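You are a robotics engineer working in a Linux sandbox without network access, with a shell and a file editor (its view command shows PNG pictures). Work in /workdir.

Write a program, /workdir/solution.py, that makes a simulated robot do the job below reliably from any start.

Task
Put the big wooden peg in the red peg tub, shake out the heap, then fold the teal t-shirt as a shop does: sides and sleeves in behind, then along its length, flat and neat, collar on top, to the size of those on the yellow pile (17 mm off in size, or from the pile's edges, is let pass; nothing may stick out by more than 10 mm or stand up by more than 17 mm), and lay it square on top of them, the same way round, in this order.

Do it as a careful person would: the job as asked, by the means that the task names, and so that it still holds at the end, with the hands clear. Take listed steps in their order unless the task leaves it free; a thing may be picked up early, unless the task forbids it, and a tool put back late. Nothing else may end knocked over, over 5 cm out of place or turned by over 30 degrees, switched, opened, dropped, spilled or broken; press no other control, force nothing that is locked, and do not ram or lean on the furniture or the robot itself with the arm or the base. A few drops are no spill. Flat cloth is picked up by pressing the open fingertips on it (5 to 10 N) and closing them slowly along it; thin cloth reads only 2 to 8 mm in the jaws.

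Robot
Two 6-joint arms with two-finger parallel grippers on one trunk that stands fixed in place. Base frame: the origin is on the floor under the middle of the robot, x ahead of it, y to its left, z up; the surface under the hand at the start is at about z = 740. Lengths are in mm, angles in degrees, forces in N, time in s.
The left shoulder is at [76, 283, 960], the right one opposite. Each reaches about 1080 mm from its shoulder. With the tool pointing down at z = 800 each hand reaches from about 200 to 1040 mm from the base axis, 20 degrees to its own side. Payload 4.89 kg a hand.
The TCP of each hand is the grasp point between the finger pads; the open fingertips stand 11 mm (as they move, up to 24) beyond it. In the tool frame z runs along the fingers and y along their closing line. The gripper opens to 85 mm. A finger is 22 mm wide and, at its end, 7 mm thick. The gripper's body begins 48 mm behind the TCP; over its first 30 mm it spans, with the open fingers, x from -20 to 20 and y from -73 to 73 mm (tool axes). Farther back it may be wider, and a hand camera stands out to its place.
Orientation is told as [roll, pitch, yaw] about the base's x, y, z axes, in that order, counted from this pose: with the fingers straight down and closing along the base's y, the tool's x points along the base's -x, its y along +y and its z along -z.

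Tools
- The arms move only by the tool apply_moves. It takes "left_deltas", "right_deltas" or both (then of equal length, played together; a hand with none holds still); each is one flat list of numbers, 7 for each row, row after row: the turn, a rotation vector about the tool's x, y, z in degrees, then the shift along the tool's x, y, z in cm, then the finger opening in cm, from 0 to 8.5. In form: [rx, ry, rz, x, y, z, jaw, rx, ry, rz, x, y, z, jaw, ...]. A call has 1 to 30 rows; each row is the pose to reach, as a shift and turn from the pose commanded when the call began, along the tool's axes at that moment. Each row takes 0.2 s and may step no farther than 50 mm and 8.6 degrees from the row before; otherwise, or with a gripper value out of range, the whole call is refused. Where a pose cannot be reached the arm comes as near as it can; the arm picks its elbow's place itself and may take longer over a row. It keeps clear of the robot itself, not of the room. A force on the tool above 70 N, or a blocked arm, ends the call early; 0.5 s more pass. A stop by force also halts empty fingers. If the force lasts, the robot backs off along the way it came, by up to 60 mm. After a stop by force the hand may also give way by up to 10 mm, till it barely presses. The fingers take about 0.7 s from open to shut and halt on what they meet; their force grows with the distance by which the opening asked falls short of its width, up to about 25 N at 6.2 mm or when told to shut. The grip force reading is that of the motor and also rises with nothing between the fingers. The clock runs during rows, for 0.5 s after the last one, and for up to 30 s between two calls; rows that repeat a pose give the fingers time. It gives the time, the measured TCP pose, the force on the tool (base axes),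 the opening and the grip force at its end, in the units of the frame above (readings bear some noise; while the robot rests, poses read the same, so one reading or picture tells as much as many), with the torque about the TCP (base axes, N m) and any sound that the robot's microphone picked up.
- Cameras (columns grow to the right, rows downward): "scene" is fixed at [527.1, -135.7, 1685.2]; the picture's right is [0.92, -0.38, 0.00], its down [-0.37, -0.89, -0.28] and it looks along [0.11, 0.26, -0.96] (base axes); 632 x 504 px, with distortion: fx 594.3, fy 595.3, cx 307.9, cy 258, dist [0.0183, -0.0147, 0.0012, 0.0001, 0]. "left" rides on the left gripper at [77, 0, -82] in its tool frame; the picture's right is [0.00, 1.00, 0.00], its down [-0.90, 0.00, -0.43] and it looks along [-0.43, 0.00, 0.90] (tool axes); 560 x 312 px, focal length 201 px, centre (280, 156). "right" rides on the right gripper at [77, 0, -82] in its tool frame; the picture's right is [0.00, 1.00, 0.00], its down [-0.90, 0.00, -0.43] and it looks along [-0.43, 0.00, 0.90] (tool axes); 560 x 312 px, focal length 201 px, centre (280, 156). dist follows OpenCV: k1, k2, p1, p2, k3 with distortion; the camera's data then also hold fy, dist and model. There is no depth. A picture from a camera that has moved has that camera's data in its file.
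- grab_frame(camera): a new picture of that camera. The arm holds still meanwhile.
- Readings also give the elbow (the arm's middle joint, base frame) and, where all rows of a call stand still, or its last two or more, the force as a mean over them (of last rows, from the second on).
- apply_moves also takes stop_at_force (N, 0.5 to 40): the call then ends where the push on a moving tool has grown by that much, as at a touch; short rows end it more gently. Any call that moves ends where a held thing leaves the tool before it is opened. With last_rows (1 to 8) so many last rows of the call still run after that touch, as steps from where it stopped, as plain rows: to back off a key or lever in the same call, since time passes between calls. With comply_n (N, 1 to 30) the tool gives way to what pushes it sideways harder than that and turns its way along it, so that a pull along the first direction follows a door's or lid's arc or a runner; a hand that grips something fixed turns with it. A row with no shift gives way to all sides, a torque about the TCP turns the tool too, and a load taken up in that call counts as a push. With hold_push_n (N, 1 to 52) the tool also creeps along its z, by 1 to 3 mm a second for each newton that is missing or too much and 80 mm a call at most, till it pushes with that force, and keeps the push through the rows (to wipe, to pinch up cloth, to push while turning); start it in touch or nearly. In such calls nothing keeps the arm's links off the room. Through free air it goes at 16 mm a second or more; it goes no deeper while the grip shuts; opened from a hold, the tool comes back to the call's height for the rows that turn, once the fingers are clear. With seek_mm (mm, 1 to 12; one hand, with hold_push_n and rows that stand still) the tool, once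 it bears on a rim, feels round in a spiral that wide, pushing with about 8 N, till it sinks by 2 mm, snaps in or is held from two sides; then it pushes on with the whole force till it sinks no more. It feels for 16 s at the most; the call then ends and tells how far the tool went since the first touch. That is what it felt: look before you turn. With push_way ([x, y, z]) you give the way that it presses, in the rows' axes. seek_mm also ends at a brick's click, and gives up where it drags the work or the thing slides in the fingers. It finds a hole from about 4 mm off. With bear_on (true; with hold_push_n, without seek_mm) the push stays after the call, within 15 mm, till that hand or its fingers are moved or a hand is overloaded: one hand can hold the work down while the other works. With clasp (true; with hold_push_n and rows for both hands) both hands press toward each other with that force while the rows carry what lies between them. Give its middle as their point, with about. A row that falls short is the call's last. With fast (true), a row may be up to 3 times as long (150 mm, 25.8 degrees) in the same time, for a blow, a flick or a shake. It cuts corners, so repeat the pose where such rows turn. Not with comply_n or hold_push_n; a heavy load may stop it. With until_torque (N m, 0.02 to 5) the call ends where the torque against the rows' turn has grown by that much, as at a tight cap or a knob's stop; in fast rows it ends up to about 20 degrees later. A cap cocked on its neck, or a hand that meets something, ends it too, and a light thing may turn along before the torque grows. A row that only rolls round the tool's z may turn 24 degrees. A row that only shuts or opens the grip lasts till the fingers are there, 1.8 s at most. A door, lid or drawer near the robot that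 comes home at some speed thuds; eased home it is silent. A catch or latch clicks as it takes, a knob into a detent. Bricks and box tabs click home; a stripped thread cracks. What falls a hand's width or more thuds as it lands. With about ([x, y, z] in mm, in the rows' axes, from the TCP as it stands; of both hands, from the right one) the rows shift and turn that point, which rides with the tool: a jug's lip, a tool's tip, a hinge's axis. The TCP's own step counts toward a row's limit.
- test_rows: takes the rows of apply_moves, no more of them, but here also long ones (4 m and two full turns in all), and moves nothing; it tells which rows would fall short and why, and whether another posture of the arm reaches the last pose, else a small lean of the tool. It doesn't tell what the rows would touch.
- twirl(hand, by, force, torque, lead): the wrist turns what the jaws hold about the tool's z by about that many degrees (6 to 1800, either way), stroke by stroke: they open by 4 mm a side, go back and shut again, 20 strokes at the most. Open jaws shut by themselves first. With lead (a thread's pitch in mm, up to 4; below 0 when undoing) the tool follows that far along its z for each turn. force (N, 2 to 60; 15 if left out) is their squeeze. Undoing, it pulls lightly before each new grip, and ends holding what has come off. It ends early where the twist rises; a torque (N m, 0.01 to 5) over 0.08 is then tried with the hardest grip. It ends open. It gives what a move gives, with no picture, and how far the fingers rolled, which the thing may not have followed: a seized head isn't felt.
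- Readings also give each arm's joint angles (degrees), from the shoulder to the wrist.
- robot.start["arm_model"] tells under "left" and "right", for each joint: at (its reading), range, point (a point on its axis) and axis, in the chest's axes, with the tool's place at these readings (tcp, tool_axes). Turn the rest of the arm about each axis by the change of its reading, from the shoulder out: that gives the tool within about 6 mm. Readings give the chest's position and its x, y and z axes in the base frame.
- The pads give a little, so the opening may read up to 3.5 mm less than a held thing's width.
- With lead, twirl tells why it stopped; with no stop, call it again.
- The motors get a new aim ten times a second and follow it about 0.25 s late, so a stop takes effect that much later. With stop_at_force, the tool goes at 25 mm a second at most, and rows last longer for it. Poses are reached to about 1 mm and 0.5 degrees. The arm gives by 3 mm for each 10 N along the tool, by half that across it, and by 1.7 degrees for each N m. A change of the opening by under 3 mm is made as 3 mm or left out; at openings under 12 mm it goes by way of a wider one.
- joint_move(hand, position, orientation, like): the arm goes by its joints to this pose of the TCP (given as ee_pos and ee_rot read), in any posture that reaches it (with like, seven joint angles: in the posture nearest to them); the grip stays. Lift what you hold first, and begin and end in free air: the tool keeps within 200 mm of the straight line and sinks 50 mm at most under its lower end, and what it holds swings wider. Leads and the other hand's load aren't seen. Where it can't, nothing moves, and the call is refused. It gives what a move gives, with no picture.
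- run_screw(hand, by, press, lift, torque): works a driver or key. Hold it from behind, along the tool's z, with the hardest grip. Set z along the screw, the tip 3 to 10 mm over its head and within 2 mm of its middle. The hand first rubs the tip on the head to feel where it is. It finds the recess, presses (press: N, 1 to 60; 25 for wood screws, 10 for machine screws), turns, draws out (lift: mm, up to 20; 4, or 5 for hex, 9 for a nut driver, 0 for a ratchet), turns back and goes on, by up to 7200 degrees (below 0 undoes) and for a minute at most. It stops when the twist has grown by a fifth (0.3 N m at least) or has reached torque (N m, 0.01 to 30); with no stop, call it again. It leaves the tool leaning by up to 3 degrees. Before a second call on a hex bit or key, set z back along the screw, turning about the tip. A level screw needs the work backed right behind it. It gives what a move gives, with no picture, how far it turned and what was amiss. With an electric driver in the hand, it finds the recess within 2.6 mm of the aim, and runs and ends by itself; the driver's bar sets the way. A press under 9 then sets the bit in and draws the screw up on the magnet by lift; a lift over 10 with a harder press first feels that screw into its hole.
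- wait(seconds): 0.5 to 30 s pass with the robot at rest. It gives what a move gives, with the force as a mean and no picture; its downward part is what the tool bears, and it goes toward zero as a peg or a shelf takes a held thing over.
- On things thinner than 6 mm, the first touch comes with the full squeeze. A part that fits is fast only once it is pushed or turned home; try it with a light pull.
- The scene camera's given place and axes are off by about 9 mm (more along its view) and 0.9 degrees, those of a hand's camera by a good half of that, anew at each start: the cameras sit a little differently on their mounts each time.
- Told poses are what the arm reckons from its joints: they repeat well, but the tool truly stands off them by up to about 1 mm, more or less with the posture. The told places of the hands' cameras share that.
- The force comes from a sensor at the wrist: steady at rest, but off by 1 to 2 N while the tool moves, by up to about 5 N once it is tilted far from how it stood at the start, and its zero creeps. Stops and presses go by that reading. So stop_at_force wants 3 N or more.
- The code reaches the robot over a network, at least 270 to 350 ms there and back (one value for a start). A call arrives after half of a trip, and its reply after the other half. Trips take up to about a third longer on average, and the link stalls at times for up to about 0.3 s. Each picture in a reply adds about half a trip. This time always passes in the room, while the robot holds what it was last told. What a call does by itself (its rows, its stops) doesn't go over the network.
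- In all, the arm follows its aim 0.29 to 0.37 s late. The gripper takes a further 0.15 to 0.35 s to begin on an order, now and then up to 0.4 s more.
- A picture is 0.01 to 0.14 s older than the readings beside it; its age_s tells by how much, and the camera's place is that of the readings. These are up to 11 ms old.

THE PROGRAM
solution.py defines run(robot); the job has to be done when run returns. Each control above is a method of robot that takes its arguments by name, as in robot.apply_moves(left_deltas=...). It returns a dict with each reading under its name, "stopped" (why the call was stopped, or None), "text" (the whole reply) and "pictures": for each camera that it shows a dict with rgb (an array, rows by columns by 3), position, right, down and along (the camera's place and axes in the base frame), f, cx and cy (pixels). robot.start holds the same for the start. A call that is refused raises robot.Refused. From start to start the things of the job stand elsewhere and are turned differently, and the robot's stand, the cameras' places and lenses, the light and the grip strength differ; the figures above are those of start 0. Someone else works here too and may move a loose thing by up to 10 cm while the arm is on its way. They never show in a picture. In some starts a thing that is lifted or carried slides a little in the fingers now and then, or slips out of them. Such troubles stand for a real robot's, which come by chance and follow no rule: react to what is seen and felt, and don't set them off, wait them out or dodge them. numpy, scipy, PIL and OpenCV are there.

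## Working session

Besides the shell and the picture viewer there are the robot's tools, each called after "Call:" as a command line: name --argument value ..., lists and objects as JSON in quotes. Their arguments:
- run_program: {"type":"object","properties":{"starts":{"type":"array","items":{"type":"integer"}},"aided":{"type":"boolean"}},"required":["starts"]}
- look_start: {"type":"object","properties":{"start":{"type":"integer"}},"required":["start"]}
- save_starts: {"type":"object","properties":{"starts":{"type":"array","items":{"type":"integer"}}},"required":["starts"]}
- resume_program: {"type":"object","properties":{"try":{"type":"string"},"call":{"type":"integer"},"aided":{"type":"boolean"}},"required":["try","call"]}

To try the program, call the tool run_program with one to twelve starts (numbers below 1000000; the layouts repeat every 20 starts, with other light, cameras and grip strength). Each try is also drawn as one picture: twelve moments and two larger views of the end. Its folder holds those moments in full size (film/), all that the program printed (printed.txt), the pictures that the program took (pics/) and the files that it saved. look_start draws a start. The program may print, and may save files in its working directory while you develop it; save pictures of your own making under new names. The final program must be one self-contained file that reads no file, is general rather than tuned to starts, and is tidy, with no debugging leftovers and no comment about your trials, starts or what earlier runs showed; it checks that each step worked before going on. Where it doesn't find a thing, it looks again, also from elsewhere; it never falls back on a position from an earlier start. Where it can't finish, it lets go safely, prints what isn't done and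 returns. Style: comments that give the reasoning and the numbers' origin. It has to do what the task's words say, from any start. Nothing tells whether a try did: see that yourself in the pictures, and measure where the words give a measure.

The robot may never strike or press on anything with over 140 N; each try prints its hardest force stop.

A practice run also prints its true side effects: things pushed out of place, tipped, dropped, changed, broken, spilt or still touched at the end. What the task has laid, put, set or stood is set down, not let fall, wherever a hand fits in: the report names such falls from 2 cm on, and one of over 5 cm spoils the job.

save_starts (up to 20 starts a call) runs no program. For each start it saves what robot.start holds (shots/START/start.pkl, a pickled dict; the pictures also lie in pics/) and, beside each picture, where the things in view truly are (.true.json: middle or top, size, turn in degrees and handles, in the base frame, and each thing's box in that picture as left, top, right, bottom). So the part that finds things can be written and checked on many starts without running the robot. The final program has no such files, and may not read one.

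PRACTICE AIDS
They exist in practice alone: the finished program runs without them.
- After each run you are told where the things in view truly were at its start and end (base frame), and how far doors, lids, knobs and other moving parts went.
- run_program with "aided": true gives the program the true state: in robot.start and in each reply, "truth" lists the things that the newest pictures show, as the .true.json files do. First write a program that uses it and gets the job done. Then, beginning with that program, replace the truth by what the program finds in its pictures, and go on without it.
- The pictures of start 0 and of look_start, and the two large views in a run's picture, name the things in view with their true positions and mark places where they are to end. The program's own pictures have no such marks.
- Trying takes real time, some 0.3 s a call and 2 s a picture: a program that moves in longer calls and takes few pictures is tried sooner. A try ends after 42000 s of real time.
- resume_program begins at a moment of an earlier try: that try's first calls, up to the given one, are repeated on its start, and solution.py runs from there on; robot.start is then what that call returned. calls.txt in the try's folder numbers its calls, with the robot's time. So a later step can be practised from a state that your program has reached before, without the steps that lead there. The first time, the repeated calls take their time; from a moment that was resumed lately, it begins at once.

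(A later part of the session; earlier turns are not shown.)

```bash
cd /workdir && cat dev/cloth.py dev/devtools.py dev/variant.py
```

```text
# ---------------------------------------------------------------- reading the shirt

BODY_WIDTH, SHIRT_LENGTH, SLEEVE_SPAN = 306.0, 435.0, 470.0     # of the shirt lying flat


class Cloth:
    """The teal shirt's outline as seen from above."""

    def __init__(self, pictures, grid):
        self.grid = grid
        self.rgb, seen = top_view(pictures, grid)
        teal = is_teal(self.rgb) & seen
        self.area = teal.sum() * grid.step ** 2
        if self.area < 5000:
            self.area = 0
            return
        # The white sun on its front is 2 to 3 times as bright as the cloth, and has at most 1.25 times
        # as much red as blue; the pale board has 1.4 times.
        light = self.rgb.sum(axis=2)
        sun = (~teal & (light > 1.7 * np.median(light[teal])) & (self.rgb[..., 0] < 1.32 * self.rgb[..., 2])
               & (ndimage.distance_transform_edt(~teal) < 26 / grid.step))
        self.mask = largest_patch(teal | ndimage.binary_dilation(sun, iterations=2))
        self.face_up = largest_patch(sun & self.mask).sum() * grid.step ** 2 > 200      # the whole disc has 2100 mm2
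        self.print_area = largest_patch(sun & self.mask).sum() * grid.step ** 2  # DEV
        self.whole = not (ndimage.binary_dilation(self.mask) & ~ndimage.binary_erosion(seen)).any()
        rim = cv2.findContours(self.mask.astype(np.uint8), cv2.RETR_EXTERNAL, cv2.CHAIN_APPROX_NONE)[0][0]
        rim = ndimage.gaussian_filter1d(grid.place(rim[:, 0, ::-1]), 1.0, axis=0, mode="wrap")
        way = np.r_[0, np.cumsum(np.linalg.norm(np.diff(rim, axis=0), axis=1))]
        self.points = np.stack([np.interp(np.arange(0, way[-1], 2.0), way, xy) for xy in rim.T], axis=1)
        self.middle = (self.points.min(axis=0) + self.points.max(axis=0)) / 2

    def covers(self, places):
        cells = np.moveaxis(self.grid.cell(places), -1, 0)
        return ndimage.map_coordinates(self.mask, cells, order=0)

    def share(self, frame, us, vs):
        """Which part of a rectangle in a frame is covered."""
        u, v = np.meshgrid(np.arange(*us, 5.0), np.arange(*vs, 5.0))
        return self.covers(frame.place(u[..., None], v[..., None])).mean()

    def corners(self):
        """Outward corners as (place, direction, sharpness); a right angle has a sharpness of 15."""
        bulge = self.points - (np.roll(self.points, 11, axis=0) + np.roll(self.points, -11, axis=0)) / 2
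        sharpness = np.linalg.norm(bulge, axis=1) * self.covers(self.points - bulge)
        peaks = (sharpness > 6) & (sharpness == ndimage.maximum_filter1d(sharpness, 21, mode="wrap"))
        return [(self.points[k], unit(bulge[k]), sharpness[k]) for k in np.flatnonzero(peaks)]

    def corner_pairs(self, hem=None):
        """Pairs of corners, first those most likely to be the sleeves: sharp, far apart and in line with the hem."""
        def merit(pair):
            (a, _, sharp_a), (b, _, sharp_b) = pair
            return np.linalg.norm(a - b) + 4 * (sharp_a + sharp_b) - (abs((a - b) @ hem.axis) if hem else 0)

        return sorted(combinations(self.corners(), 2), key=merit, reverse=True)

    def hem(self, expected):
        """The hem, if it lies open, as a frame that points to the collar.

        It is the straight edge between two corners behind which the cloth is one body wide.
        A side can look much the same, so the expected direction of the collar decides close calls.
        """
        best = (0.75, None)
        for (a, _, _), (b, _, _) in self.corner_pairs():
            width, axis = np.linalg.norm(a - b), left_of(unit(a - b))
            hem = Box((a + b) / 2, axis if axis @ (self.middle - a) > 0 else -axis, width=width)
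            if 250 < width < 325 and hem.local(self.points)[:, 0].min() > -28:
                beside = max(self.share(hem, (20, 110), vs) for vs in ((-205, -175), (175, 205)))
                score = (min(self.share(hem, us, (-130, 131)) for us in ((18, 45), (45, 150)))
                         - beside - abs(width - 292) / 300 + 0.15 * (hem.axis @ expected))
                best = max(best, (score, hem), key=lambda entry: entry[0])
        return best[1]

    def neck(self, frame):
        """The middle between the collar's tips, given a frame whose u runs from the collar to the hem.

        The tips are the ends of the convex hull's edge that bridges the neck.
        """
        local = frame.local(self.points)
        hull = cv2.approxPolyDP(cv2.convexHull(local.astype(np.float32)), 1.5, True)[:, 0]
        middle = (local[:, 0].min() + local[:, 0].max()) / 2
        for a, b in zip(hull, np.roll(hull, 1, axis=0)):
            if a[0] < middle and a[1] * b[1] <= 0 and 75 < np.linalg.norm(a - b) < 135:
                return frame.place(*(a + b) / 2)
        return None

    def edge(self, frame, side, start, end):
        """The outermost point (u, distance from the middle line) on one side, between two values of u."""
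        local = frame.local(self.points) * (1, side)
        local = local[(local[:, 0] >= start) & (local[:, 0] <= end)]
        return local[np.argmax(local[:, 1])] if len(local) else vec(start, 0)

    def end(self, frame, v):
        """The largest u of the cloth, in a strip as wide as a finger."""
        local = frame.local(self.points)
        return local[np.abs(local[:, 1] - v) < 11, 0].max(initial=-40)

    def sides(self, frame, us):
        """How far the cloth reaches to the left and to the right of the middle line, at each value of u."""
        return np.array([[self.edge(frame, side, u - 8, u + 8)[1] for u in us] for side in (1, -1)])

    def centred(self, frame, start, end):
        """The frame, shifted and turned onto the cloth's middle line between two values of u."""
        us = np.linspace(start, end, 12)
        left, right = self.sides(frame, us)
        slope, offset = np.polyfit(us, (left - right) / 2, 1)
        return Box(frame.place(0, offset), heading(bearing(frame.axis) + math.degrees(slope)), width=np.mean(left + right))

    def flat_shirt(self, hem):
        """The shirt's frame, from the neck to the hem, if it lies spread out and face down."""
        neck = self.neck(Box(hem.centre, -hem.axis))
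        if neck is None or self.face_up:
            return None
        shirt = Box(neck, unit(hem.centre - neck), np.linalg.norm(hem.centre - neck))
        body = np.array([[self.edge(shirt, side, u, u + 10)[1] for side in (1, -1)] for u in range(210, 391, 30)])
        shoulders = [self.edge(shirt, side, 40, 90)[1] for side in (1, -1)]
        log("flat?", round(shirt.length), body.round().T.tolist(), np.round(shoulders), round(bearing(shirt.axis), 1), round(bearing(-hem.axis), 1))  # DEV
        spread = (abs(shirt.length - SHIRT_LENGTH) < 30 and body.sum(axis=1).mean() > BODY_WIDTH - 14
                  and body.min() > BODY_WIDTH / 2 - 20 and min(shoulders) > BODY_WIDTH / 2 - 5)
        return shirt if spread else None


import time, json
T0=time.time(); DEV={'stage':'survey','n':0,'truth':{}}
ROUNDS,FOLDINGS,LOWER,SIDE_IN,SLACK,CROSS_IN,BITE,DIP=4,1,385,0,60,-2,38,4
FIRST,RELEASE,PHI,HOLD,LEAN,DRAG=('right','left'),0,75,62,52,25
HEM_SLACK,STROKE,SWEEP,HEM_SWEEP=14,14,1,1
PUSH,CLEAR,TILT,ROOMY=8,0.5,30,38
def log(*a):
    with np.printoptions(precision=1,suppress=True,linewidth=200):
        with open('log.txt','a') as f: print(*a,file=f)
def say(job,tag):
    a=job.arms; r=a.reply
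    log('   ',tag,'t',r['t'],'w%.0f'%(time.time()-T0),*[f"| {h[0]} {np.round(a.pose[h].tip).astype(int).tolist()} y{a.pose[h].yaw:.0f} l{np.round(a.pose[h].lean).astype(int).tolist()} F{r[h+'_wrist_force']} gap {r[h+'_finger_gap']}" for h in HANDS],'clr %.0f'%arm_clearance(a.pose))
def stage(job,name):
    DEV['stage']=name; log('==',name,job.arms.reply['t'])
def keep(job,hand,data):
    DEV['n']+=1; name='%02d_%s_%s'%(DEV['n'],DEV['stage'],hand)
    cv2.imwrite(name+'.png',data['rgb'][:,:,::-1])
    d={k:(v.tolist() if hasattr(v,'tolist') else v) for k,v in data.items() if k!='rgb'}
    d.update(mount=job.mount.get(hand,np.zeros(6)).tolist(),jaw=job.arms.gap(hand) if hand in HANDS else 0,tee=DEV['truth'].get('teal t-shirt'))
    json.dump(d,open(name+'.json','w'))
def tee():
    t=DEV['truth'].get('teal t-shirt')
    return t and {k:t[k] for k in ('own_corners','neck','top_z','lies_open','corners')}
def show(job,cloth):
    cv2.imwrite('map%02d_%s.png'%(DEV['n'],DEV['stage']),np.clip(cloth.rgb[::-1,::-1,::-1]*1.15,0,255).astype(np.uint8))
    log('look',DEV['n'],'area',cloth.area,cloth.area and cloth.whole,tee())
def profile(cloth,shirt):
    L=cloth.end(shirt,0)
    log('profile',shirt.centre,round(bearing(shirt.axis),1),'ends',[round(cloth.end(shirt,v)) for v in (60,0,-60)],*[[round(cloth.edge(shirt,s,u-15,u+15)[1]) for u in range(45,int(L),30)] for s in (1,-1)])
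def peek(job,tag):
    DEV['stage']=tag
    for h in HANDS: job.picture(h)
def feel(job,hand,outward,tag,pic=False):
    a=job.arms; r=a.reply; p=a.measured(hand,a.pose[hand]).but(jaw=a.gap(hand)); h=inner_tip(p,outward)[2]+13*(max(p.jaw-12,0)/73)**2-job.table
    tilt=-p.lean@outward; F=a.force(hand); T=vec(*r[hand+'_wrist_torque'])*1000-np.cross(p.tip-p.tcp,F)
    log('     ',hand[0],tag,'gap',p.jaw,'tilt %.0f in %.1f out %.1f'%(tilt,h,h-(p.jaw+7)*math.sin(math.radians(tilt))),'Fz %.1f Fout %.1f'%(F[2],F[:2]@outward),'arm %.0f'%(T[:2]@left_of(outward)/max(F[2],1)),r['stopped'] or '')
    if pic: old=DEV['stage']; DEV['stage']='pinch'; job.picture(hand); DEV['stage']=old
def relief(job,frame,tag,us):
    old=DEV['stage']; DEV['stage']=tag; hand='left' if frame.centre[1]>0 else 'right'
    for u in us: job.look_down(hand,frame.place(u,0),290,-SIDE[hand]*90)
    DEV['stage']=old
def verdict(job,cloth,tag):
    show(job,cloth); p=job.pile
    if not cloth.area: return
    q=p.local(cloth.points); back=replace(p,axis=-p.axis)
    res=dict(far=[round(cloth.end(p,v)) for v in (52,0,-52)],near=[round(cloth.end(back,v)) for v in (-60,0,60)],left=[round(cloth.edge(p,1,u-15,u+15)[1]) for u in range(-90,91,30)],right=[round(cloth.edge(p,-1,u-15,u+15)[1]) for u in range(-90,91,30)],top=(tee() or {}).get('top_z'))
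    log(tag,res); pass
    return res
def final(job,cloth):
    verdict(job,cloth,'FINAL'); extra(job,cloth)
def extra(job,cloth): pass
PILES=[[703,-410],[683,-363],[555,-330],[557,-484],[785,-275],[725,-249],[536,-334],[673,-409],[634,-281],[676,-263],[638,-216],[581,-279],[575,-373],[610,-442],[630,-255],[722,-347],[637,-271],[673,-226],[690,-202],[755,-327]]
def layout(job): return int(np.argmin(np.linalg.norm(np.array(PILES)-job.pile.centre,axis=1)))
def begin(job):
    r=job.robot; grab=r.grab_frame
    class Spy:
        start,Refused=r.start,r.Refused
        def grab_frame(s,**k):
            out=grab(**k); DEV['truth']={t['name']:t for t in out.get('truth') or []}; return out
    job.robot=Spy()
    survey=job.survey; job.survey=lambda:(survey(),variant(job))
def variant(job): pass
def variant(job):
    global RELEASE,BITE,HEM_SLACK,STROKE,SWEEP,HEM_SWEEP
    n=layout(job)
    k=[1,2,4,5,6,7,9,10,11,13,14,16].index(n) if n in [1,2,4,5,6,7,9,10,11,13,14,16] else n
    SWEEP,HEM_SWEEP,STROKE=int(k%3>0),k%2,(12,16)[k//2%2]
    BITE=39
    log('layout',n,'SWEEP,HEM_SWEEP,STROKE',SWEEP,HEM_SWEEP,STROKE)
```

```bash
cd /workdir && sed -n 1,400p dev/job.py
```

```text
# ---------------------------------------------------------------- the job

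@dataclass(frozen=True)
class Grip:
    """Where cloth is pinched: the inner finger stays at spot, the outer one comes in from outward."""
    spot: np.ndarray
    outward: np.ndarray
    jaw: float
    near: float                              # the yaw to keep near to
    turn: float = 0.0                        # how far the hand will turn with the cloth
    step: float = 0.0                        # how much higher the inner finger rests than the outer one
    most: float = 135.0                      # the largest yaw, either way


@dataclass(frozen=True)
class Span:
    """Both hands holding one edge of the cloth; facing is square to it, with the left hand on the left."""
    middle: np.ndarray
    facing: float
    half: float
    yaw: dict                                # of each hand, counted from facing

    @classmethod
    def of(cls, poses, facing=0.0):
        across = (poses["left"].tip - poses["right"].tip)[:2]
        facing += wrap(bearing(across) - 90 - facing)
        return cls((poses["left"].tip + poses["right"].tip)[:2] / 2, facing, np.linalg.norm(across) / 2,
                   {hand: pose.yaw - facing for hand, pose in poses.items()})

    def poses(self, middle, z, facing=None, lean=0.0):
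        facing = self.facing if facing is None else facing
        return keep_apart({hand: Pose(at(middle + left_of(heading(facing)) * SIDE[hand] * self.half, z),
                                      float(np.clip(facing + self.yaw[hand], -140, 140)), heading(facing) * lean, 0.0)
                           for hand in HANDS})


def inner_tip(pose, outward):
    """Where the inner finger ends; shut on cloth, the fingers stay some 4 mm apart."""
    return pose.tip - pose.axes[:, 1] * math.copysign(max(pose.jaw, 4) / 2, pose.axes[:2, 1] @ outward)


def closing(pose, outward, jaw, tilt=None):
    """A pinching pose shut to that opening, and tilted that far outward, with its inner finger in the same place."""
    lean = pose.lean if tilt is None else pose.lean - outward * (tilt + pose.lean @ outward)
    shut = pose.but(jaw=min(jaw, pose.jaw), lean=lean)
    return shut.shifted(*(inner_tip(pose, outward) - inner_tip(shut, outward)))


def arc(starts, ends):
    """Legs that take pinched cloth over to the end poses.

    An arc 0.7 as high as a half circle leaves the flap slack, so that the rest is not dragged.
    """
    ways = {hand: np.linalg.norm((end.tip - starts[hand].tip)[:2]) for hand, end in ends.items()}
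    return [{hand: starts[hand].toward(end, t).but(
        tip=starts[hand].toward(end, (1 - math.cos(math.pi * t)) / 2).tip + vec(0, 0, 0.35 * ways[hand] * math.sin(math.pi * t)),
        jaw=0.0) for hand, end in ends.items()} for t in np.linspace(0, 1, 1 + max(7, round(max(ways.values()) / 20)))[1:]]


# Poses of the left hand (x, y, height over the table, yaw, lean); the right hand mirrors them.
# The first four turn the cameras widely, which their calibration needs.
SURVEY = [(600, 330, 300, 80, (0, -10)), (560, 260, 360, 0, (-10, 0)),
          (620, 200, 210, -45, (-15, 10)), (620, 200, 320, -90, (0, 0))]
OTHER_VIEWS = [(560, 160, 380, 0, (-10, 0)), (520, 420, 300, 0, (-10, 0)), (760, 260, 380, 0, (5, 0))]
CLOTH_IN_JAWS = 0.4                          # cloth reads 1 to 8 mm, empty jaws 0


class Job:
    def __init__(self, robot):
        self.robot, self.arms = robot, Arms(robot)
        self.mount = {hand: np.zeros(6) for hand in HANDS}
        self.table = 740.0                   # as told; felt before it matters
        self.edge = self.tub = self.pile = self.peg = self.heap = self.bench = None

    # ------------------------------------------------------------ looking and feeling

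    def picture(self, hand):
        data = self.robot.grab_frame(camera=hand)["pictures"][hand]
        keep(self, hand, data)  # DEV
        return Picture.of(data, self.arms.gap(hand)).corrected(self.mount[hand])

    def overview(self, x, y, height, yaw, lean):
        self.arms.travel({hand: Pose(vec(x, SIDE[hand] * y, self.table + height), SIDE[hand] * yaw,
                                     vec(lean[0], SIDE[hand] * lean[1])) for hand in HANDS})
        return [self.picture(hand) for hand in HANDS]

    def search(self, name, find, pictures=()):
        """What find makes of the pictures, or else of new ones from elsewhere."""
        for view in (None, *OTHER_VIEWS):
            found = find(self.overview(*view) if view else pictures) if view or pictures else None
            if found is not None:
                return found
        raise Failed(f"the {name} is nowhere to be seen")

    def whole_table(self, height, step=3.0):
        return Grid(self.edge.place(300, 0), (290, 720), self.table + height, step, self.edge.axis)

    def aside(self, hand, spot):
        """Where a hand waits while the other one works at spot."""
        y = SIDE[hand] * max(SIDE[hand] * spot[1] + 400, 150)
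        return Pose(vec(520, y, self.table + 230), float(np.clip(self.arms.pose[hand].yaw, -90, 90)))

    def look_down(self, hand, spot, height, yaw):
        """A picture from straight above spot. Leaning back by 12 degrees puts the fingers out of its way."""
        pose = Pose(np.zeros(3), yaw, -12 * heading(yaw))
        pose = pose.but(tip=at(spot, self.table + height) - pose.axes @ (CAMERA_ON_TOOL - vec(0, 0, TIP)))
        self.arms.travel({hand: pose, OTHER[hand]: self.aside(OTHER[hand], spot)})
        return [self.picture(hand)]

    def feel_height(self, hand, spot, above):
        """The height of the surface at spot, felt with shut fingers from a height that is surely above it."""
        pose = Pose(at(spot, above), self.arms.pose[hand].yaw, jaw=0.0)
        self.arms.travel({hand: pose.shifted(0, 0, 50), OTHER[hand]: self.aside(OTHER[hand], spot)}, {hand: pose})
        self.arms.move({hand: pose.shifted(0, 0, -75)}, step=5, stop_at_force=4)
        touched, height = self.arms.reply["stopped"], self.arms.pose[hand].tip[2]
        self.arms.move({hand: pose.shifted(0, 0, 50)})
        if not touched:
            raise Failed("nothing is felt where a surface was seen")
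        return height

    def survey(self):
        """Calibrates the hand cameras, finds all things and feels the table's and the pile's height."""
        shots = [(hand, Picture.of(self.robot.start["pictures"][hand], self.arms.gap(hand))) for hand in HANDS]
        for view in SURVEY:
            shots += zip(HANDS, self.overview(*view))
        self.mount = calibrate(shots, self.table)
        pictures = [picture.corrected(self.mount[hand]) for hand, picture in shots]
        self.edge = find_front_edge(pictures, self.table)
        self.tub = self.search("tub", self.tub_in, pictures)
        self.pile = self.search("yellow pile", self.pile_in, pictures)
        self.peg = self.search("peg", self.peg_in, pictures)
        self.heap = self.search("teal shirt", self.shirt_in, pictures)
        spots = np.array([at(self.edge.place(u, v), 0) for u in range(50, 201, 25) for v in range(0, 351, 25)])
        room = np.min([box.distance(spots) for box in (self.tub, self.pile, self.peg, self.heap)], axis=0)
        # The lower of two places counts, in case that something lies at one.
        first = spots[np.argmax(room)]
        second = spots[np.argmax(np.minimum(room, np.linalg.norm(spots - first, axis=1) / 2))]
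        self.table = min([self.feel_height("left", spot, self.table + 35) for spot in (first, second)])
        # Folded cloth has hollows, so the higher of two places counts.
        self.pile = replace(self.pile, top=max(self.feel_height("right", self.pile.place(u, u), self.table + 80) for u in (-35, 35)))
        self.measure_pile()
        log("survey", self.table, self.edge, self.tub, self.pile, self.peg)  # DEV

    def tub_in(self, pictures):
        return find_box(pictures, self.whole_table(30), is_red, 4000)

    def pile_in(self, pictures):
        return find_box(pictures, self.whole_table(40), is_yellow, 15000)

    def shirt_in(self, pictures):
        return find_box(pictures, self.whole_table(20), is_teal, 8000)

    def peg_in(self, pictures, near=None):
        grid = self.whole_table(PEG_HEIGHT, 2.0) if near is None else Grid(near, (170, 170), self.table + PEG_HEIGHT, 1.5)
        score, peg = find_peg(pictures, grid, self.board)
        return peg if score > 0.46 else None          # a peg scores 0.53 to 0.76, anything else under 0.39

    def measure_pile(self):
        """Looks closely at the top shirt of the pile; its outline is widest 10 mm under its top."""
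        top = self.pile.top
        for _ in range(3):
            pictures = self.look_down("right", self.pile.centre, 360, wrist_yaw(bearing(self.pile.axis) + 90, 90))
            seen = find_box(pictures, Grid(self.pile.centre, (280, 280), top - 10, 1.0), is_yellow, 15000)
            seen = seen or self.search("yellow pile", self.pile_in)
            centred = np.linalg.norm(seen.centre - self.pile.centre) < 20
            self.pile = replace(seen, top=top)
            if centred:
                self.pile = collar_end(pictures, self.pile)
                return
        raise Failed("the yellow pile cannot be made out")

    # ------------------------------------------------------------ the peg

    def look_at_tub(self, hand):
        """Measures the tub's rim, 40 mm high; tells whether something wooden lies in it."""
        for _ in range(3):
            yaw = wrist_yaw(bearing(self.tub.axis), self.arms.pose[hand].yaw)
            pictures = self.look_down(hand, self.tub.centre, 270, yaw)
            seen = find_box(pictures, Grid(self.tub.centre, (220, 220), self.table + 38, 1.0), is_red, 4000)
            seen = seen or self.search("tub", self.tub_in)
            centred = np.linalg.norm(seen.centre - self.tub.centre) < 20
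            self.tub = replace(seen, top=self.table + 40)
            if centred:
                inside = Grid(seen.centre, (seen.length / 2 - 8, seen.width / 2 - 8), self.table + 25, 1.0, seen.axis)
                wood = largest_patch(is_wood(top_view(pictures, inside)[0])).sum()
                log("in tub", wood, self.tub)  # DEV
                return wood > PEG_LENGTH * PEG_WIDTH / 3
        raise Failed("the tub cannot be made out")

    def take_peg(self, hand):
        """Grips the peg across its middle; tells whether the hand has it."""
        yaw = wrist_yaw(bearing(self.peg.axis), self.arms.pose[hand].yaw)
        peg = self.peg_in(self.look_down(hand, self.peg.centre, 240, yaw), self.peg.centre)
        self.peg = peg or self.search("peg", self.peg_in)
        if peg is None:
            return False
        # A last look from just above, for the peg may have been moved while the hand came.
        grip = Pose(at(peg.centre, self.table + 2), wrist_yaw(bearing(peg.axis), yaw), jaw=50.0)
        self.arms.move({hand: grip.shifted(0, 0, 55)})
        again = self.peg_in([self.picture(hand)], peg.centre)
        if again is None or np.linalg.norm(again.centre - peg.centre) > 8 or abs(again.axis @ peg.axis) < 0.98:
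            self.peg = again or peg
            self.arms.move({hand: grip.shifted(0, 0, 130)})
            return False
        self.arms.move({hand: grip.shifted(0, 0, PEG_HEIGHT + 6)})
        self.arms.move({hand: grip}, step=6, stop_at_force=5)
        if self.arms.pose[hand].tip[2] < self.table + 7:
            self.arms.move({hand: grip.but(jaw=0.0)})
            if abs(self.arms.gap(hand) - PEG_WIDTH) < 6:
                return True
        self.arms.move({hand: grip.shifted(0, 0, 10)}, {hand: grip.shifted(0, 0, 130)})
        return False

    def set_peg_down(self, hand):
        """Carries the peg low over the rim and lowers it till it bears on the tub's floor."""
        for _ in range(3):
            yaw = wrist_yaw(bearing(self.tub.axis), self.arms.pose[hand].yaw)
            here, over = self.arms.pose[hand], Pose(at(self.tub.centre, self.tub.top + 22), yaw, jaw=0.0)
            self.arms.move({hand: here.but(tip=at(here.tip, over.tip[2]))}, {hand: over})
            if self.arms.gap(hand) < 6:
                break
            self.arms.move({hand: over.but(tip=at(over.tip, self.table))}, step=6, stop_at_force=4)
            if self.arms.pose[hand].tip[2] < self.table + 25:
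                break
            # Stopped on the rim: the tub is no longer where it was seen.
            self.arms.move({hand: over.shifted(*(55 * heading(yaw)), 70).but(lean=-12 * heading(yaw))})
            seen = find_box([self.picture(hand)], Grid(self.tub.centre, (220, 220), self.table + 38, 1.0), is_red, 4000)
            self.tub = replace(seen or self.tub, top=self.tub.top)
        else:
            raise Failed("the peg does not go into the tub")
        opened = self.arms.pose[hand].but(jaw=PEG_WIDTH + 12)
        self.arms.move({hand: opened})
        self.arms.move({hand: opened.but(tip=at(opened.tip, self.table + 130))})

    def peg_to_tub(self):
        hand = "left" if self.tub.centre[1] + self.peg.centre[1] > 0 else "right"
        self.look_at_tub(hand)
        for _ in range(7):
            if any(self.take_peg(hand) for _ in range(3)):
                self.set_peg_down(hand)
                if self.look_at_tub(hand):
                    return
        raise Failed("the peg is not in the tub")

    # ------------------------------------------------------------ handling cloth

    @property
    def board(self):
        """The board under the pile; it shows by up to 30 mm all round and is 10 mm thick."""
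        return replace(self.pile, length=self.pile.length + 60, width=self.pile.width + 60, top=self.table + 10)

    @property
    def obstacles(self):
        return [self.tub, replace(self.pile, length=self.pile.length + 12, width=self.pile.width + 12), self.board]

    def choose_bench(self):
        """The frame in which the shirt is to lie, collar near: with room round its sleeves, and in reach."""
        outline = ((20, 140), (60, 200), (108, 235), (170, 195), (230, 165), (300, 165), (370, 165), (435, 165))
        spots = np.array([(u, share * v) for u, v in outline for share in np.linspace(-1, 1, 7)])
        best = (-np.inf, None)
        for u, v in product(range(16, 200, 10), range(-300, 301, 5)):
            bench = Box(self.edge.place(u, v), self.edge.axis)
            points = np.c_[bench.place(spots[:, :1], spots[:, 1:]), np.full(len(spots), self.table + 5)]
            tub, pile, board = (box.distance(points).min() for box in self.obstacles)
            # Arms reach the hem well up to x = 890 and have room at the collar from x = 430 on.
            score = (min(tub - 15, pile - 15, board, 55) - 0.5 * max(bench.centre[0] + SHIRT_LENGTH - 890, 0)
                     - 0.1 * max(430 - bench.centre[0], 0) - 0.03 * abs(bench.centre[1]))
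            best = max(best, (score, bench), key=lambda entry: entry[0])
        self.bench = best[1]
        log("bench", self.bench, best[0])  # DEV

    def look_at_shirt(self, spot, height=400, thick=6):
        """The shirt's outline, seen by both hands from its two sides. Thick is how high its edges are."""
        for attempt in range(4):
            spot = vec(np.clip(spot[0], 470, 780), np.clip(spot[1], -300, 300))
            self.arms.travel({hand: Pose(at(spot + vec(0, SIDE[hand] * 125), self.table + height - 106), -SIDE[hand] * 90)
                              for hand in HANDS})
            cloth = Cloth([self.picture(hand) for hand in HANDS], Grid(spot, (400, 340), self.table + thick / 2, 1.5))
            show(self, cloth)  # DEV
            if cloth.area and cloth.whole:
                return cloth
            spot = cloth.middle if cloth.area else self.search("teal shirt", self.shirt_in).centre
            height = min(height + 70, 520)
        raise Failed("the shirt cannot be seen whole")

    def is_clear(self, hand, pose):
        """Whether the arm can take a pose and rise from it, with only the fingertips near the table."""
        points = hand_points(pose)
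        return bool(points[4:, 2].min() > self.table + 10 and all(box.distance(points).min() > 1 for box in self.obstacles)
                    and arm_links(hand, pose) and arm_links(hand, pose.shifted(0, 0, 40)))

    def grip_poses(self, hand, grip, turns):
        """Poses for a grip as (cost, pose, outward), cheapest first.

        Both fingertips must bear on the cloth, so the hand leans only square to its closing line.
        """
        options = []
        for turn, lean in product(turns, range(-44, 45, 4)):
            outward = heading(bearing(grip.outward) + turn)
            pose = Pose(at(grip.spot + outward * grip.jaw / 2, self.table + 2 + 11 * math.sin(math.radians(abs(lean)))),
                        wrist_yaw(bearing(outward) - 90, grip.near, grip.turn, grip.most),
                        left_of(outward) * lean - outward * math.degrees(grip.step / (grip.jaw + 7)), grip.jaw)
            if self.is_clear(hand, pose):
                options.append((abs(lean) + 1.5 * abs(turn), pose, outward))
        return sorted(options, key=lambda option: option[0])

    def plan_pinch(self, grips, turns=(0, 10, -10, 20, -20, 30, -30, 45, -45)):
        """The cheapest poses for the grips that keep the arms apart, as hand -> (pose, outward); or None."""
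        choices = sorted(product(*(self.grip_poses(hand, grip, turns) for hand, grip in grips.items())),
                         key=lambda choice: sum(option[0] ** 2 for option in choice))
        for choice in choices[:3000]:
            plan = {hand: option[1:] for hand, option in zip(grips, choice)}
            if len(plan) == 1 or all(
                    arm_clearance({hand: closing(*plan[hand], jaw) for hand in HANDS}) > ARM_GAP for jaw in (85.0, 0.0)):
                return plan
        return None

    def pinch(self, plan, above=70, clear_of=None, least=CLOTH_IN_JAWS):
        """Presses the open fingers on the cloth with 7 N and shuts them along it; tells whether all hands hold it.

        If only one hand pinches, the other waits clear of the place where it will go.
        """
        if plan is None:
            raise Mishap("the hands cannot get at the cloth")
        poses = {hand: pose for hand, (pose, _) in plan.items()}
        idle = {hand: self.aside(hand, clear_of) for hand in HANDS if hand not in plan}
        # Where one arm passes over the other, it has to come down later.
        hovers = [{hand: within_reach(hand, pose.shifted(0, 0, above + extra)) for (hand, pose), extra in zip(poses.items(), extras)}
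                  for extras in ((0, 0), (50, -25), (-25, 50))]
        hover = max(hovers, key=lambda hover: min(arm_clearance({**idle, **hover}), ARM_GAP))
        self.arms.travel({**idle, **hover}, {hand: pose.shifted(0, 0, 6) for hand, pose in poses.items()})
        if all(np.linalg.norm(self.arms.pose[hand].tip - pose.tip) < 16 for hand, pose in poses.items()):
            rows = {}
            for hand, (pose, outward) in plan.items():
                jaws = [pose.jaw] * 2 + list(np.arange(pose.jaw - 8, 11, -8)) + [0.0] * 2
                rows[hand] = [closing(pose, outward, jaw) for jaw in jaws]
            self.arms.play(rows, hold_push_n=7)
            say(self, "pinched")  # DEV
            if all(least < self.arms.gap(hand) < 16 for hand in plan):
                return True
        self.let_go(plan, vec(0, 0))
        return False

    def carry(self, *legs, **options):
        """Moves with cloth in the hands, and checks that it stays there."""
        self.arms.move(*legs, **options)
        say(self, "carried")  # DEV
        for hand, goal in legs[-1].items():
            if self.arms.gap(hand) < CLOTH_IN_JAWS:
                raise Mishap("the cloth slipped out of a hand")
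            if not options.get("stop_at_force") and np.linalg.norm(self.arms.pose[hand].tip - goal.tip) > 35:
                raise Mishap("an arm was held up")

    def let_go(self, hands, wipe, jaw=30.0, rise=3.0):
        """Opens the fingers a little, strokes the end that they held flat along wipe, and lifts them."""
        opened = {hand: self.arms.pose[hand].but(jaw=jaw) for hand in hands}
        self.arms.move(opened)
        legs = [{hand: pose.shifted(*(share * wipe), height) for hand, pose in opened.items()}
                for share, height in ((1, rise), (1.3, 45), (1.3, 90))]
        self.arms.move(*(path_apart(legs, opened) if len(opened) == 2 else legs), step=23)

    def sweep(self, heights, way):
        """Lets go of a folded-over end, and tips it forward with upright fingers that pass over it at these heights."""
        opened = {hand: self.arms.pose[hand].but(jaw=26.0) for hand in heights}
        self.arms.move(opened)
        legs = [{hand: pose.but(tip=at(pose.tip[:2] + reach * way, self.table + heights[hand] + rise), lean=pose.lean - way * (pose.lean @ way))
                 for hand, pose in opened.items()} for reach, rise in ((14, 0), (38, 0), (50, 40), (50, 85))]
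        self.arms.move(*(path_apart(legs, opened) if len(opened) == 2 else legs), step=20)

    def stretch(self, facing, most, step):
        """Draws the hands apart till the edge between them is taut, and eases it again."""
        span, poses = Span.of(self.arms.pose, facing), dict(self.arms.pose)
        across = left_of(heading(span.facing))
        self.carry({hand: pose.shifted(*(across * SIDE[hand] * max(most / 2 - span.half, 1)), 0) for hand, pose in poses.items()},
                   step=step, stop_at_force=4)
        span = Span.of(self.arms.pose, facing)
        log("taut at", round(2 * span.half))  # DEV
        return replace(span, half=span.half - step)

    def shake(self, span, middle, low, high):
        """Shakes the hanging shirt twice, up and down; each turning point is given twice, as fast rows cut corners."""
        down, up = (span.poses(middle, self.table + height) for height in (low, high))
        self.carry(down, up, up, down, down, up, up, down, down, step=140, turn=24, fast=True)

    def put_down(self):
        """Lays whatever cloth the hands still hold on the table, and frees them."""
        holding = [hand for hand in HANDS if self.arms.pose[hand].jaw == 0 and self.arms.gap(hand) > CLOTH_IN_JAWS]
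        if holding and max(self.arms.pose[hand].tip[2] for hand in holding) > self.table + 110:
            height = max(self.arms.pose[hand].tip[2] for hand in holding)
            for u, z in ((60, max(height, self.table + 200)), (330, self.table + 20)):
                spot = self.bench.place(u, 0)
                if len(holding) == 2:
                    self.arms.move(Span.of(self.arms.pose).poses(spot, z, 0.0))
                else:
                    hand, = holding
                    self.arms.travel({hand: Pose(at(spot, z), self.arms.pose[hand].yaw, jaw=0.0),
                                      OTHER[hand]: self.aside(OTHER[hand], spot)})
        low = [hand for hand in HANDS if self.arms.pose[hand].tip[2] < self.table + 140]
```

```bash
cd /workdir && sed -n 400,770p dev/job.py
```

```text
        low = [hand for hand in HANDS if self.arms.pose[hand].tip[2] < self.table + 140]
        if low:
            self.let_go(low, vec(0, 0))

    # ------------------------------------------------------------ shaking out

    def spread_by_corners(self, pairs, skip):
        """Shakes the shirt by two far corners, the sleeves if it can, and lays it out from right to left.

        That bares the hem. Lying crosswise, it then needs just a quarter turn, whichever face is up.
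        """
        plans = []
        for pair in pairs:
            left, right = sorted(pair, key=lambda corner: -corner[0] @ heading(70))
            turn = wrap(-bearing(left[0] - right[0]))
            plan = self.plan_pinch({hand: Grip(place - 21 * outward, outward, 34, -SIDE[hand] * 45, turn)
                                    for hand, (place, outward, _) in zip(HANDS, (left, right))},
                                   turns=(0, 20, -20, 45, -45))
            plans += [plan] if plan else []
            if len(plans) > skip:
                break
        if not self.pinch(plans[-1] if plans else None, above=140):
            return
        span = Span.of(self.arms.pose, -45.0)
        # The hem, 330 mm under the sleeves, is to land wholly on the table and within 1000 mm of the left shoulder.
        x = max(self.edge.centre[0] + 170, 640)
        landing = vec(x, max(self.bench.centre[1] - 160, SHOULDER[1] - math.sqrt(1000 ** 2 - (x + SLEEVE_SPAN / 2 - SHOULDER[0]) ** 2)))
        aloft = vec(630, landing[1])
        self.carry({hand: pose.shifted(0, 0, 130) for hand, pose in self.arms.pose.items()},
                   *[span.poses(span.middle + share * (aloft - span.middle), self.table + 180 + 200 * share,
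                                span.facing + share * (-90 - span.facing)) for share in (0.33, 0.67, 1.0)])
        span = self.stretch(-90.0, SLEEVE_SPAN + 30, 5.0)
        self.shake(span, aloft, 370, 480)
        self.carry(*[span.poses(landing + vec(0, y), self.table + height)
                     for y, height in ((0, 360), (0, 310), (90, 213), (190, 117), (290, 20))])
        self.let_go(HANDS, vec(0, 0), jaw=50.0)

    def plan_hem(self, hem, face_up):
        """A pinch at both ends of the hem, if the wrists can turn the shirt's face away from the robot from there."""
        facing = bearing(hem.axis if face_up else -hem.axis)
        across = left_of(heading(facing))
        grips = {hand: Grip(hem.centre + across * SIDE[hand] * (hem.width / 2 - 15) + 20 * hem.axis, -hem.axis, 32,
                            facing - SIDE[hand] * 90, -facing) for hand in HANDS}
        return self.plan_pinch(grips) if abs(facing) < 125 else None

    def spread_by_hem(self, plan, hem, face_up):
        """Shakes the shirt by its hem and draws it up over the table's edge, which smooths it: face down, collar near."""
        if not self.pinch(plan):
            return
        span = Span.of(self.arms.pose, bearing(hem.axis if face_up else -hem.axis))
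        square, middle = bearing(self.bench.axis), self.edge.local(self.bench.centre)[1]
        place = lambda u: self.edge.place(u, middle)
        lifted = hem.place(90, 0)
        brush = not face_up
        self.carry(span.poses(lifted, self.table + 190),
                   *[span.poses(lifted + share * (place(200 if brush else 20) - lifted), self.table + 380 + 85 * share,
                                span.facing + share * (square - span.facing)) for share in np.linspace(0, 1, 5)])
        span = self.stretch(square, BODY_WIDTH + 10, 2.5)
        if brush:
            self.carry(*[span.poses(place(u), self.table + height, square)
                         for u, height in ((200, 400), (90, 250), (-50, 190), (-50, 300), (10, 460))])
        self.shake(span, place(10), 460, 550)
        # The collar's tips trail the fingers by 402 mm.
        end = self.edge.local(self.bench.centre)[0] + 402
        self.carry(*[span.poses(place(u), self.table + height, square)
                     for u, height in ((-60, 460), (-60, 140), (40, 60), (end - 60, 35), (end, 10))])
        self.let_go(HANDS, 35 * self.bench.axis, rise=0.0)

    def shake_out(self, spot):
        """Shakes the shirt till it lies flat and face down on the bench; gives its outline and frame."""
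        blind, to_collar = 0, vec(0, 0)
        for _ in range(ROUNDS):
            stage(self, "spread")  # DEV
            cloth = self.look_at_shirt(spot)
            hem = cloth.hem(to_collar)
            shirt = hem and cloth.flat_shirt(hem)
            if shirt and shirt.axis @ self.bench.axis > 0.97 and np.linalg.norm(shirt.centre - self.bench.centre) < 70:
                return cloth, shirt
            log("hem", hem, "print", cloth.print_area)  # DEV
            plan = hem and self.plan_hem(hem, cloth.face_up)
            try:
                if plan:
                    self.spread_by_hem(plan, hem, cloth.face_up)
                    to_collar = -self.bench.axis
                else:
                    self.spread_by_corners(cloth.corner_pairs(hem), blind % 3)
                    blind, to_collar = blind + 1, vec(0, 1)
            except Mishap as mishap:
                log("MISHAP", mishap)  # DEV
                self.put_down()
            spot = self.bench.place(200, 0)
        raise Failed("the shirt does not come to lie flat")

    # ------------------------------------------------------------ folding

    def plan_fold(self, grips, goals, lean):
        """A pinch with both hands and the way over to the goals, as (cost, pinch, legs); the cost is infinite if there is none.

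        The hands roll over with the cloth by lean, as far as the arms have room for that.
        """
        plan = self.plan_pinch(grips)
        if plan is None:
            return np.inf, None, None
        starts = {hand: closing(*plan[hand], 0.0) for hand in HANDS}
        legs = path_apart(arc(starts, {hand: pose.but(tip=goals[hand], lean=lean) for hand, pose in starts.items()}), starts)
        if min(map(arm_clearance, legs)) < ARM_GAP - 4 or not all(self.is_clear(*end) for end in legs[-1].items()):
            return np.inf, None, None
        cost = sum(pose.lean @ pose.lean + 3 * wrap(bearing(outward) - bearing(grips[hand].outward)) ** 2
                   + np.sum((legs[-1][hand].lean - lean) ** 2) for hand, (pose, outward) in plan.items())
        return cost, plan, legs

    def side_spot(self, cloth, shirt, side, start, end, bite=24):
        """Where to pinch the outermost cloth between two values of u, as (u, distance from the middle line)."""
        v = cloth.edge(shirt, side, start, end)[1] - bite
        along = np.arange(start, end + 1, 2.0)
        return np.mean(along[cloth.covers(shirt.place(along[:, None], side * v))]), v

    def fold_side(self, cloth, shirt, side, half):
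        """Folds a side in with both hands, at the sleeve and near the hem, so that it turns over in one piece.

        Where the arms have no room for that, they take the sleeve farther in and the side farther from the hem.
        """
        outward = side * left_of(shirt.axis)
        best = (np.inf, None, None)
        for extra, bite, u in ((0, 24, LOWER), (1500, 24, LOWER - 30), (2500, 50, LOWER), (4000, 50, LOWER - 30), (7000, 70, LOWER - 45)):
            for far in HANDS if best[0] > extra else ():
                spots = {far: self.side_spot(cloth, shirt, side, u - 10, u + 10),
                         OTHER[far]: self.side_spot(cloth, shirt, side, 45, 185, bite)}
                cost, plan, legs = self.plan_fold(
                    {hand: Grip(shirt.place(u, side * v), outward, 36, 0.0) for hand, (u, v) in spots.items()},
                    {hand: at(shirt.place(u, side * (2 * half - v)), self.table + (16 if hand == far else 22) + 3 * SWEEP)
                     for hand, (u, v) in spots.items()}, 30 * outward)
                best = min(best, (cost + extra, plan, legs), key=lambda entry: entry[0])
        _, plan, legs = best
        log("fold side", side, np.round(best[0]), round(half), plan and [(h[0], np.round(shirt.local(p.tip)), round(p.yaw), np.round(p.lean), np.round(legs[-1][h].lean)) for h, (p, _) in plan.items()])  # DEV
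        if plan and self.pinch(plan):
            self.carry(*legs)
            if SWEEP:
                self.sweep({hand: pose.tip[2] - self.table for hand, pose in legs[-1].items()}, -outward)
            else:
                self.let_go(HANDS, -14 * outward, jaw=26.0, rise=18.0)

    def fold_in(self, cloth, shirt, hand, start, end, half):
        """Folds the outermost cloth between two values of u in with one hand, about a line that far from the middle."""
        side = SIDE[hand]
        outward = side * left_of(shirt.axis)
        u, v = self.side_spot(cloth, shirt, side, start, end)
        plan = self.plan_pinch({hand: Grip(shirt.place(u, side * v), outward, 36, 0.0)},
                               turns=(0, 15, -15, 30, -30, 50, -50, 80, -80))
        if self.pinch(plan, clear_of=shirt.centre):
            log("fold in", hand, round(u), round(v), round(2 * half - v))  # DEV
            goal = at(shirt.place(u, side * (2 * half - v)), self.table + (16 if u > 200 else 22))
            self.carry(*arc(self.arms.pose, {hand: self.arms.pose[hand].but(tip=goal, lean=30 * outward)}))
            self.let_go([hand], -14 * outward, jaw=26.0, rise=18.0)

    def look_again(self, shirt):
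        """The partly folded shirt's outline, and its frame moved along with the collar."""
        cloth = self.look_at_shirt(shirt.place(215, 0), 380, 18)
        neck = cloth.neck(shirt)
        shirt = shirt if neck is None or np.linalg.norm(neck - shirt.centre) > 15 else replace(shirt, centre=neck)
        profile(cloth, shirt)  # DEV
        return cloth, shirt

    def fold_sides(self, cloth, shirt):
        """Folds the sides and sleeves onto the back; gives the strip's outline and frame."""
        half = self.pile.width / 2 - SIDE_IN
        stage(self, "sides")  # DEV
        for hand in FIRST:
            self.fold_side(cloth, shirt, SIDE[hand], half)
            cloth, shirt = self.look_again(shirt)
            for start, end in ((45, 185), (LOWER - 10, LOWER + 10)) * 2:
                if cloth.edge(shirt, SIDE[hand], start, end)[1] > half + 35:
                    self.fold_in(cloth, shirt, hand, start, end, half)
                    cloth, shirt = self.look_again(shirt)
            # The second side makes up for what the first one is off.
            folded = cloth.sides(shirt, range(50, 211, 20))[HANDS.index(hand)].mean()
            half += np.clip(half - 2 - folded, -10, 10)
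        if max(cloth.edge(shirt, side, 0, 500)[1] for side in (1, -1)) > self.pile.width / 2 + SLACK:
            raise Mishap("the sides do not stay folded")
        return cloth, cloth.centred(shirt, 50, 400)

    def fold_across(self, cloth, strip):
        """Folds the hem onto the shoulders; gives the packet's outline and frame."""
        stage(self, "across")  # DEV
        length = self.pile.length - CROSS_IN
        # Both layers of the body and of the flap read 2.7 mm or more; less will do only in the last attempt.
        for bite, least in ((26, 2.2), (34, 2.2), (34, 1.2)):
            left, right = cloth.sides(strip, [cloth.end(strip, 0) - 35])[:, 0]
            grips, goals = {}, {}
            for hand in HANDS:
                v = SIDE[hand] * np.clip((left + right) / 2 - 24, 52, 70)
                u = cloth.end(strip, (left - right) / 2 + v) - bite
                grips[hand] = Grip(strip.place(u, (left - right) / 2 + v), strip.axis, bite + 12, -SIDE[hand] * 90)
                # The fold's round takes up 20 mm of cloth.
                goals[hand] = at(strip.place(2 * length - u + 20, v - SIDE[hand] * HEM_SLACK), self.table + 31)
            if self.pinch(self.plan_pinch(grips), least=least):
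                break
            cloth = self.look_at_shirt(strip.place(215, 0), 380, 18)
        else:
            raise Mishap("the hem cannot be pinched")
        ends = {hand: pose.but(tip=goals[hand], lean=45 * strip.axis) for hand, pose in self.arms.pose.items()}
        self.carry(*path_apart(arc(self.arms.pose, ends), self.arms.pose))
        if HEM_SWEEP:
            self.sweep({hand: 32 for hand in HANDS}, -strip.axis)
        else:
            self.let_go(HANDS, -22 * strip.axis, jaw=26.0, rise=14.0)
        cloth = self.look_at_shirt(strip.place(115, 0), 380, 24)
        profile(cloth, strip)  # DEV
        packet = replace(cloth.centred(strip, 50, length - 20), length=cloth.end(strip, 0))
        relief(self, strip, "packet", (40, 140))  # DEV
        return cloth, packet

    def plan_shoulders(self, grips):
        """Pinches for one hand after the other, the first leaning out of the second's way; as hand -> (pose, outward)."""
        options = {hand: [option for option in self.grip_poses(hand, grips[hand], (0, 10, -10, 20, -20, 30, -30))
                          if self.is_clear(hand, closing(*option[1:], 0.0, ROOMY).but(yaw=option[1].yaw - 4 * SIDE[hand]))]
                   for hand in HANDS}
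        choices = sorted(product(options["left"], options["right"]), key=lambda choice: sum(option[0] ** 2 for option in choice))
        for choice in choices:
            plan = {hand: option[1:] for hand, option in zip(HANDS, choice)}
            for first, second in (HANDS, HANDS[::-1]):
                if all(arm_clearance({first: closing(*plan[first], 0.0, ROOMY), second: pose}) > ARM_GAP - 4
                       for pose in (plan[second][0], plan[second][0].shifted(0, 0, 40), closing(*plan[second], 0.0, 20))):
                    return {first: plan[first], second: plan[second]}
        raise Mishap("the hands cannot get at the shoulders")

    def pinch_stack(self, hand, pose, outward):
        """Pinches all layers of the packet's edge.

        The inner finger holds the stack down. The hand tilts more and more as it shuts, so that the outer
        finger keeps just over the table and pushes the lowest layers up into the jaws as well.
        """
        self.arms.move({hand: pose.shifted(0, 0, 42)}, {hand: pose.shifted(0, 0, 8)})
        self.arms.play({hand: [self.arms.pose[hand]] * 7}, hold_push_n=PUSH)
        pose, felt = self.arms.pose[hand], self.arms.measured(hand, pose)
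        # The fingers swing on links: wide open they are 13 mm shorter than shut.
        height = inner_tip(felt, outward)[2] + 13 * ((pose.jaw - 12) / 73) ** 2 - self.table
        feel(self, hand, outward, "pressed %.1f" % height)  # DEV
        jaws = [*np.arange(pose.jaw, 11, -4), 8.0]
        poses = [pose]
        for jaw in jaws:
            tilt = math.degrees(math.asin(np.clip(height - CLEAR, 0, 12) / (jaw + 7)))
            poses.append(closing(pose, outward, jaw, min(tilt, TILT, 7 - poses[-1].lean @ outward)))
        poses = poses[1:]
        # The jaws begin two rows later than the arm, so they are told two rows earlier.
        rows = [pose.but(jaw=jaw) for pose, jaw in zip([poses[0]] * 3 + poses + poses[-1:], [jaws[0], *jaws[:-1]] + [0.0] * 4)]
        self.arms.play({hand: rows}, hold_push_n=PUSH)
        feel(self, hand, outward, "shut")  # DEV
        self.arms.move({hand: closing(self.arms.pose[hand], outward, 0.0, ROOMY).shifted(0, 0, 4)})
        feel(self, hand, outward, "leant", True)  # DEV
        return self.arms.gap(hand) > 1.5

    def lay_on_pile(self, cloth, packet):
        """Takes the packet by its shoulders, turns it face up in the air and draws it onto the pile from the near edge.

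        Held from its sides, all layers keep their lengths and the collar stays free.
        """
        stage(self, "pile")  # DEV
        grips = {hand: Grip(packet.place(HOLD, SIDE[hand] * (edge - BITE)), heading(bearing(packet.axis) + SIDE[hand] * (180 - PHI)),
                            (BITE + 11 + 11 * math.cos(math.radians(PHI))) / math.sin(math.radians(PHI)), -SIDE[hand] * (90 + PHI), step=DIP, most=195)
                 for hand, edge in zip(HANDS, cloth.sides(packet, [HOLD])[:, 0])}
        plan = self.plan_shoulders(grips)
        log("shoulders", [(h[0], np.round(packet.local(p.tip)), round(p.yaw), np.round(p.lean)) for h, (p, _) in plan.items()])  # DEV
        self.arms.travel({hand: pose.shifted(*(outward * wait), 90).but(yaw=float(np.clip(pose.yaw, -most, most)))
                          for (hand, (pose, outward)), (wait, most) in zip(plan.items(), ((0, 180), (130, 140)))})
        if not all(self.pinch_stack(hand, *plan[hand]) for hand in plan):
            raise Mishap("the shoulders cannot be pinched")
        pile, held = self.pile, dict(self.arms.pose)
        hang = packet.length - HOLD + 10

        def poses(frame, u, z, roll, wider=0.0):
            """Both hands at u in a frame, with the packet turned over by that share of half a turn."""
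            result = {}
            for hand, pose in held.items():
                slant = -SIDE[hand] * (pose.yaw - bearing(packet.axis)) - 90
                way = heading(bearing(frame.axis) - SIDE[hand] * (slant + roll * (180 - 2 * slant)))
                result[hand] = Pose(at(frame.place(u, packet.local(pose.tip)[1] + wider * SIDE[hand]), z),
                                    bearing(frame.axis) - SIDE[hand] * (90 + slant * (1 - 2 * roll)), (ROOMY + (LEAN - ROOMY) * math.sin(math.pi * roll) + 4 * roll) * way, 0.0)
            return result

        end = packet.length / 2 - HOLD
        near = end - hang - DRAG
        self.carry(*path_apart([poses(packet, HOLD + 30, self.table + 70, 0.15),
                                poses(packet, HOLD + 95, self.table + hang - 20, 0.4),
                                poses(packet, HOLD + 115, pile.top + hang + 25, 0.5)], held), step=28)
        half = Span.of(held).half
        wider = self.stretch(bearing(packet.axis), 2 * half + 50, 2.0).half - half
        log("wider %.1f" % wider)  # DEV
        peek(self, "hang")  # DEV
        if wider < 19:
            wider = self.stretch(bearing(packet.axis), 2 * half + 46, 2.0).half - half
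            log("wider %.1f" % wider)  # DEV
            peek(self, "hang")  # DEV
        self.carry(*path_apart([poses(pile, near, pile.top + hang + 25, 0.5, wider)], self.arms.pose), step=28)
        self.carry(*path_apart([poses(pile, near, pile.top + hang - 5, 0.5, wider),
                                poses(pile, near + 0.45 * hang, pile.top + 0.62 * hang, 0.75, wider),
                                poses(pile, end - DRAG - 15, pile.top + 42, 0.95, wider),
                                poses(pile, end, pile.top + 20, 1.0, wider)], self.arms.pose), step=20)
        peek(self, "laid")  # DEV
        opened = {hand: pose.but(jaw=30.0) for hand, pose in self.arms.pose.items()}
        self.arms.move(opened)
        self.arms.move(*[{hand: pose.shifted(*(out * SIDE[hand] * left_of(pile.axis)), up) for hand, pose in opened.items()}
                         for out, up in (((45, 0), (60, 40), (60, 110)), ((40, 35), (55, 110)))[RELEASE]], step=20)

    def smooth(self, u):
        """Strokes the top layer from the middle to both sides at once, so that the packet stays in place."""
        pile = self.pile

        def poses(v, z):
            return {hand: Pose(at(pile.place(u, SIDE[hand] * v), pile.top + z), bearing(pile.axis) - SIDE[hand] * 90,
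                               -30 * SIDE[hand] * left_of(pile.axis), 0.0) for hand in HANDS}

        self.arms.travel(keep_apart(poses(36, 80)), keep_apart(poses(36, STROKE)))
        say(self, "touch")  # DEV
        self.arms.move(*path_apart([poses(66, STROKE)], self.arms.pose), step=8)
        say(self, "smoothed")  # DEV
        self.arms.move(*path_apart([poses(82, STROKE + 14), poses(90, 100)], self.arms.pose), step=20)

    def look_at_packet(self):
        """The packet on the pile, each corner seen from nearly straight above."""
        pile = self.pile
        yaw = wrist_yaw(bearing(pile.axis) + 90, 90)
        pictures = [self.look_down("right", pile.place(u, v), pile.top - self.table + 320, yaw)[0]
                    for u, v in ((-90, -60), (90, -60), (90, 60), (-90, 60))]
        return Cloth(pictures, Grid(pile.centre, (200, 180), pile.top + 14, 1.0, pile.axis))

    def check_on_pile(self):
        stage(self, "first")  # DEV
        verdict(self, self.look_at_packet(), "FIRST")  # DEV
        self.smooth(42)
        stage(self, "check")  # DEV
        cloth = self.look_at_packet()
        final(self, cloth)  # DEV

    def fold_and_stack(self):
        self.choose_bench()
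        spot = self.heap.centre
        for _ in range(FOLDINGS):
            try:
                cloth, shirt = self.shake_out(spot)
                cloth, shirt = self.fold_sides(cloth, shirt)
                packet = self.fold_across(cloth, shirt)
                self.measure_pile()
                self.lay_on_pile(*packet)
                self.check_on_pile()
                return
            except Mishap as mishap:
                log("MISHAP", mishap)  # DEV
                trouble = mishap
                self.put_down()
                spot = self.bench.place(200, 0)
        raise Failed(str(trouble))

    def withdraw(self):
        self.put_down()
        self.arms.travel({hand: Pose(vec(480, SIDE[hand] * 330, self.table + 320), self.arms.pose[hand].yaw) for hand in HANDS})


def run(robot):
    job = Job(robot)
    begin(job)  # DEV
    undone = ["put the peg in the tub", "fold the shirt and lay it on the pile"]
    try:
        job.survey()
        for step in (job.peg_to_tub, job.fold_and_stack):
            step()
            undone.pop(0)
    except (Failed, robot.Refused) as trouble:
        print(f"Not done: {'; '.join(undone)} ({trouble}).")
    job.withdraw()
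```

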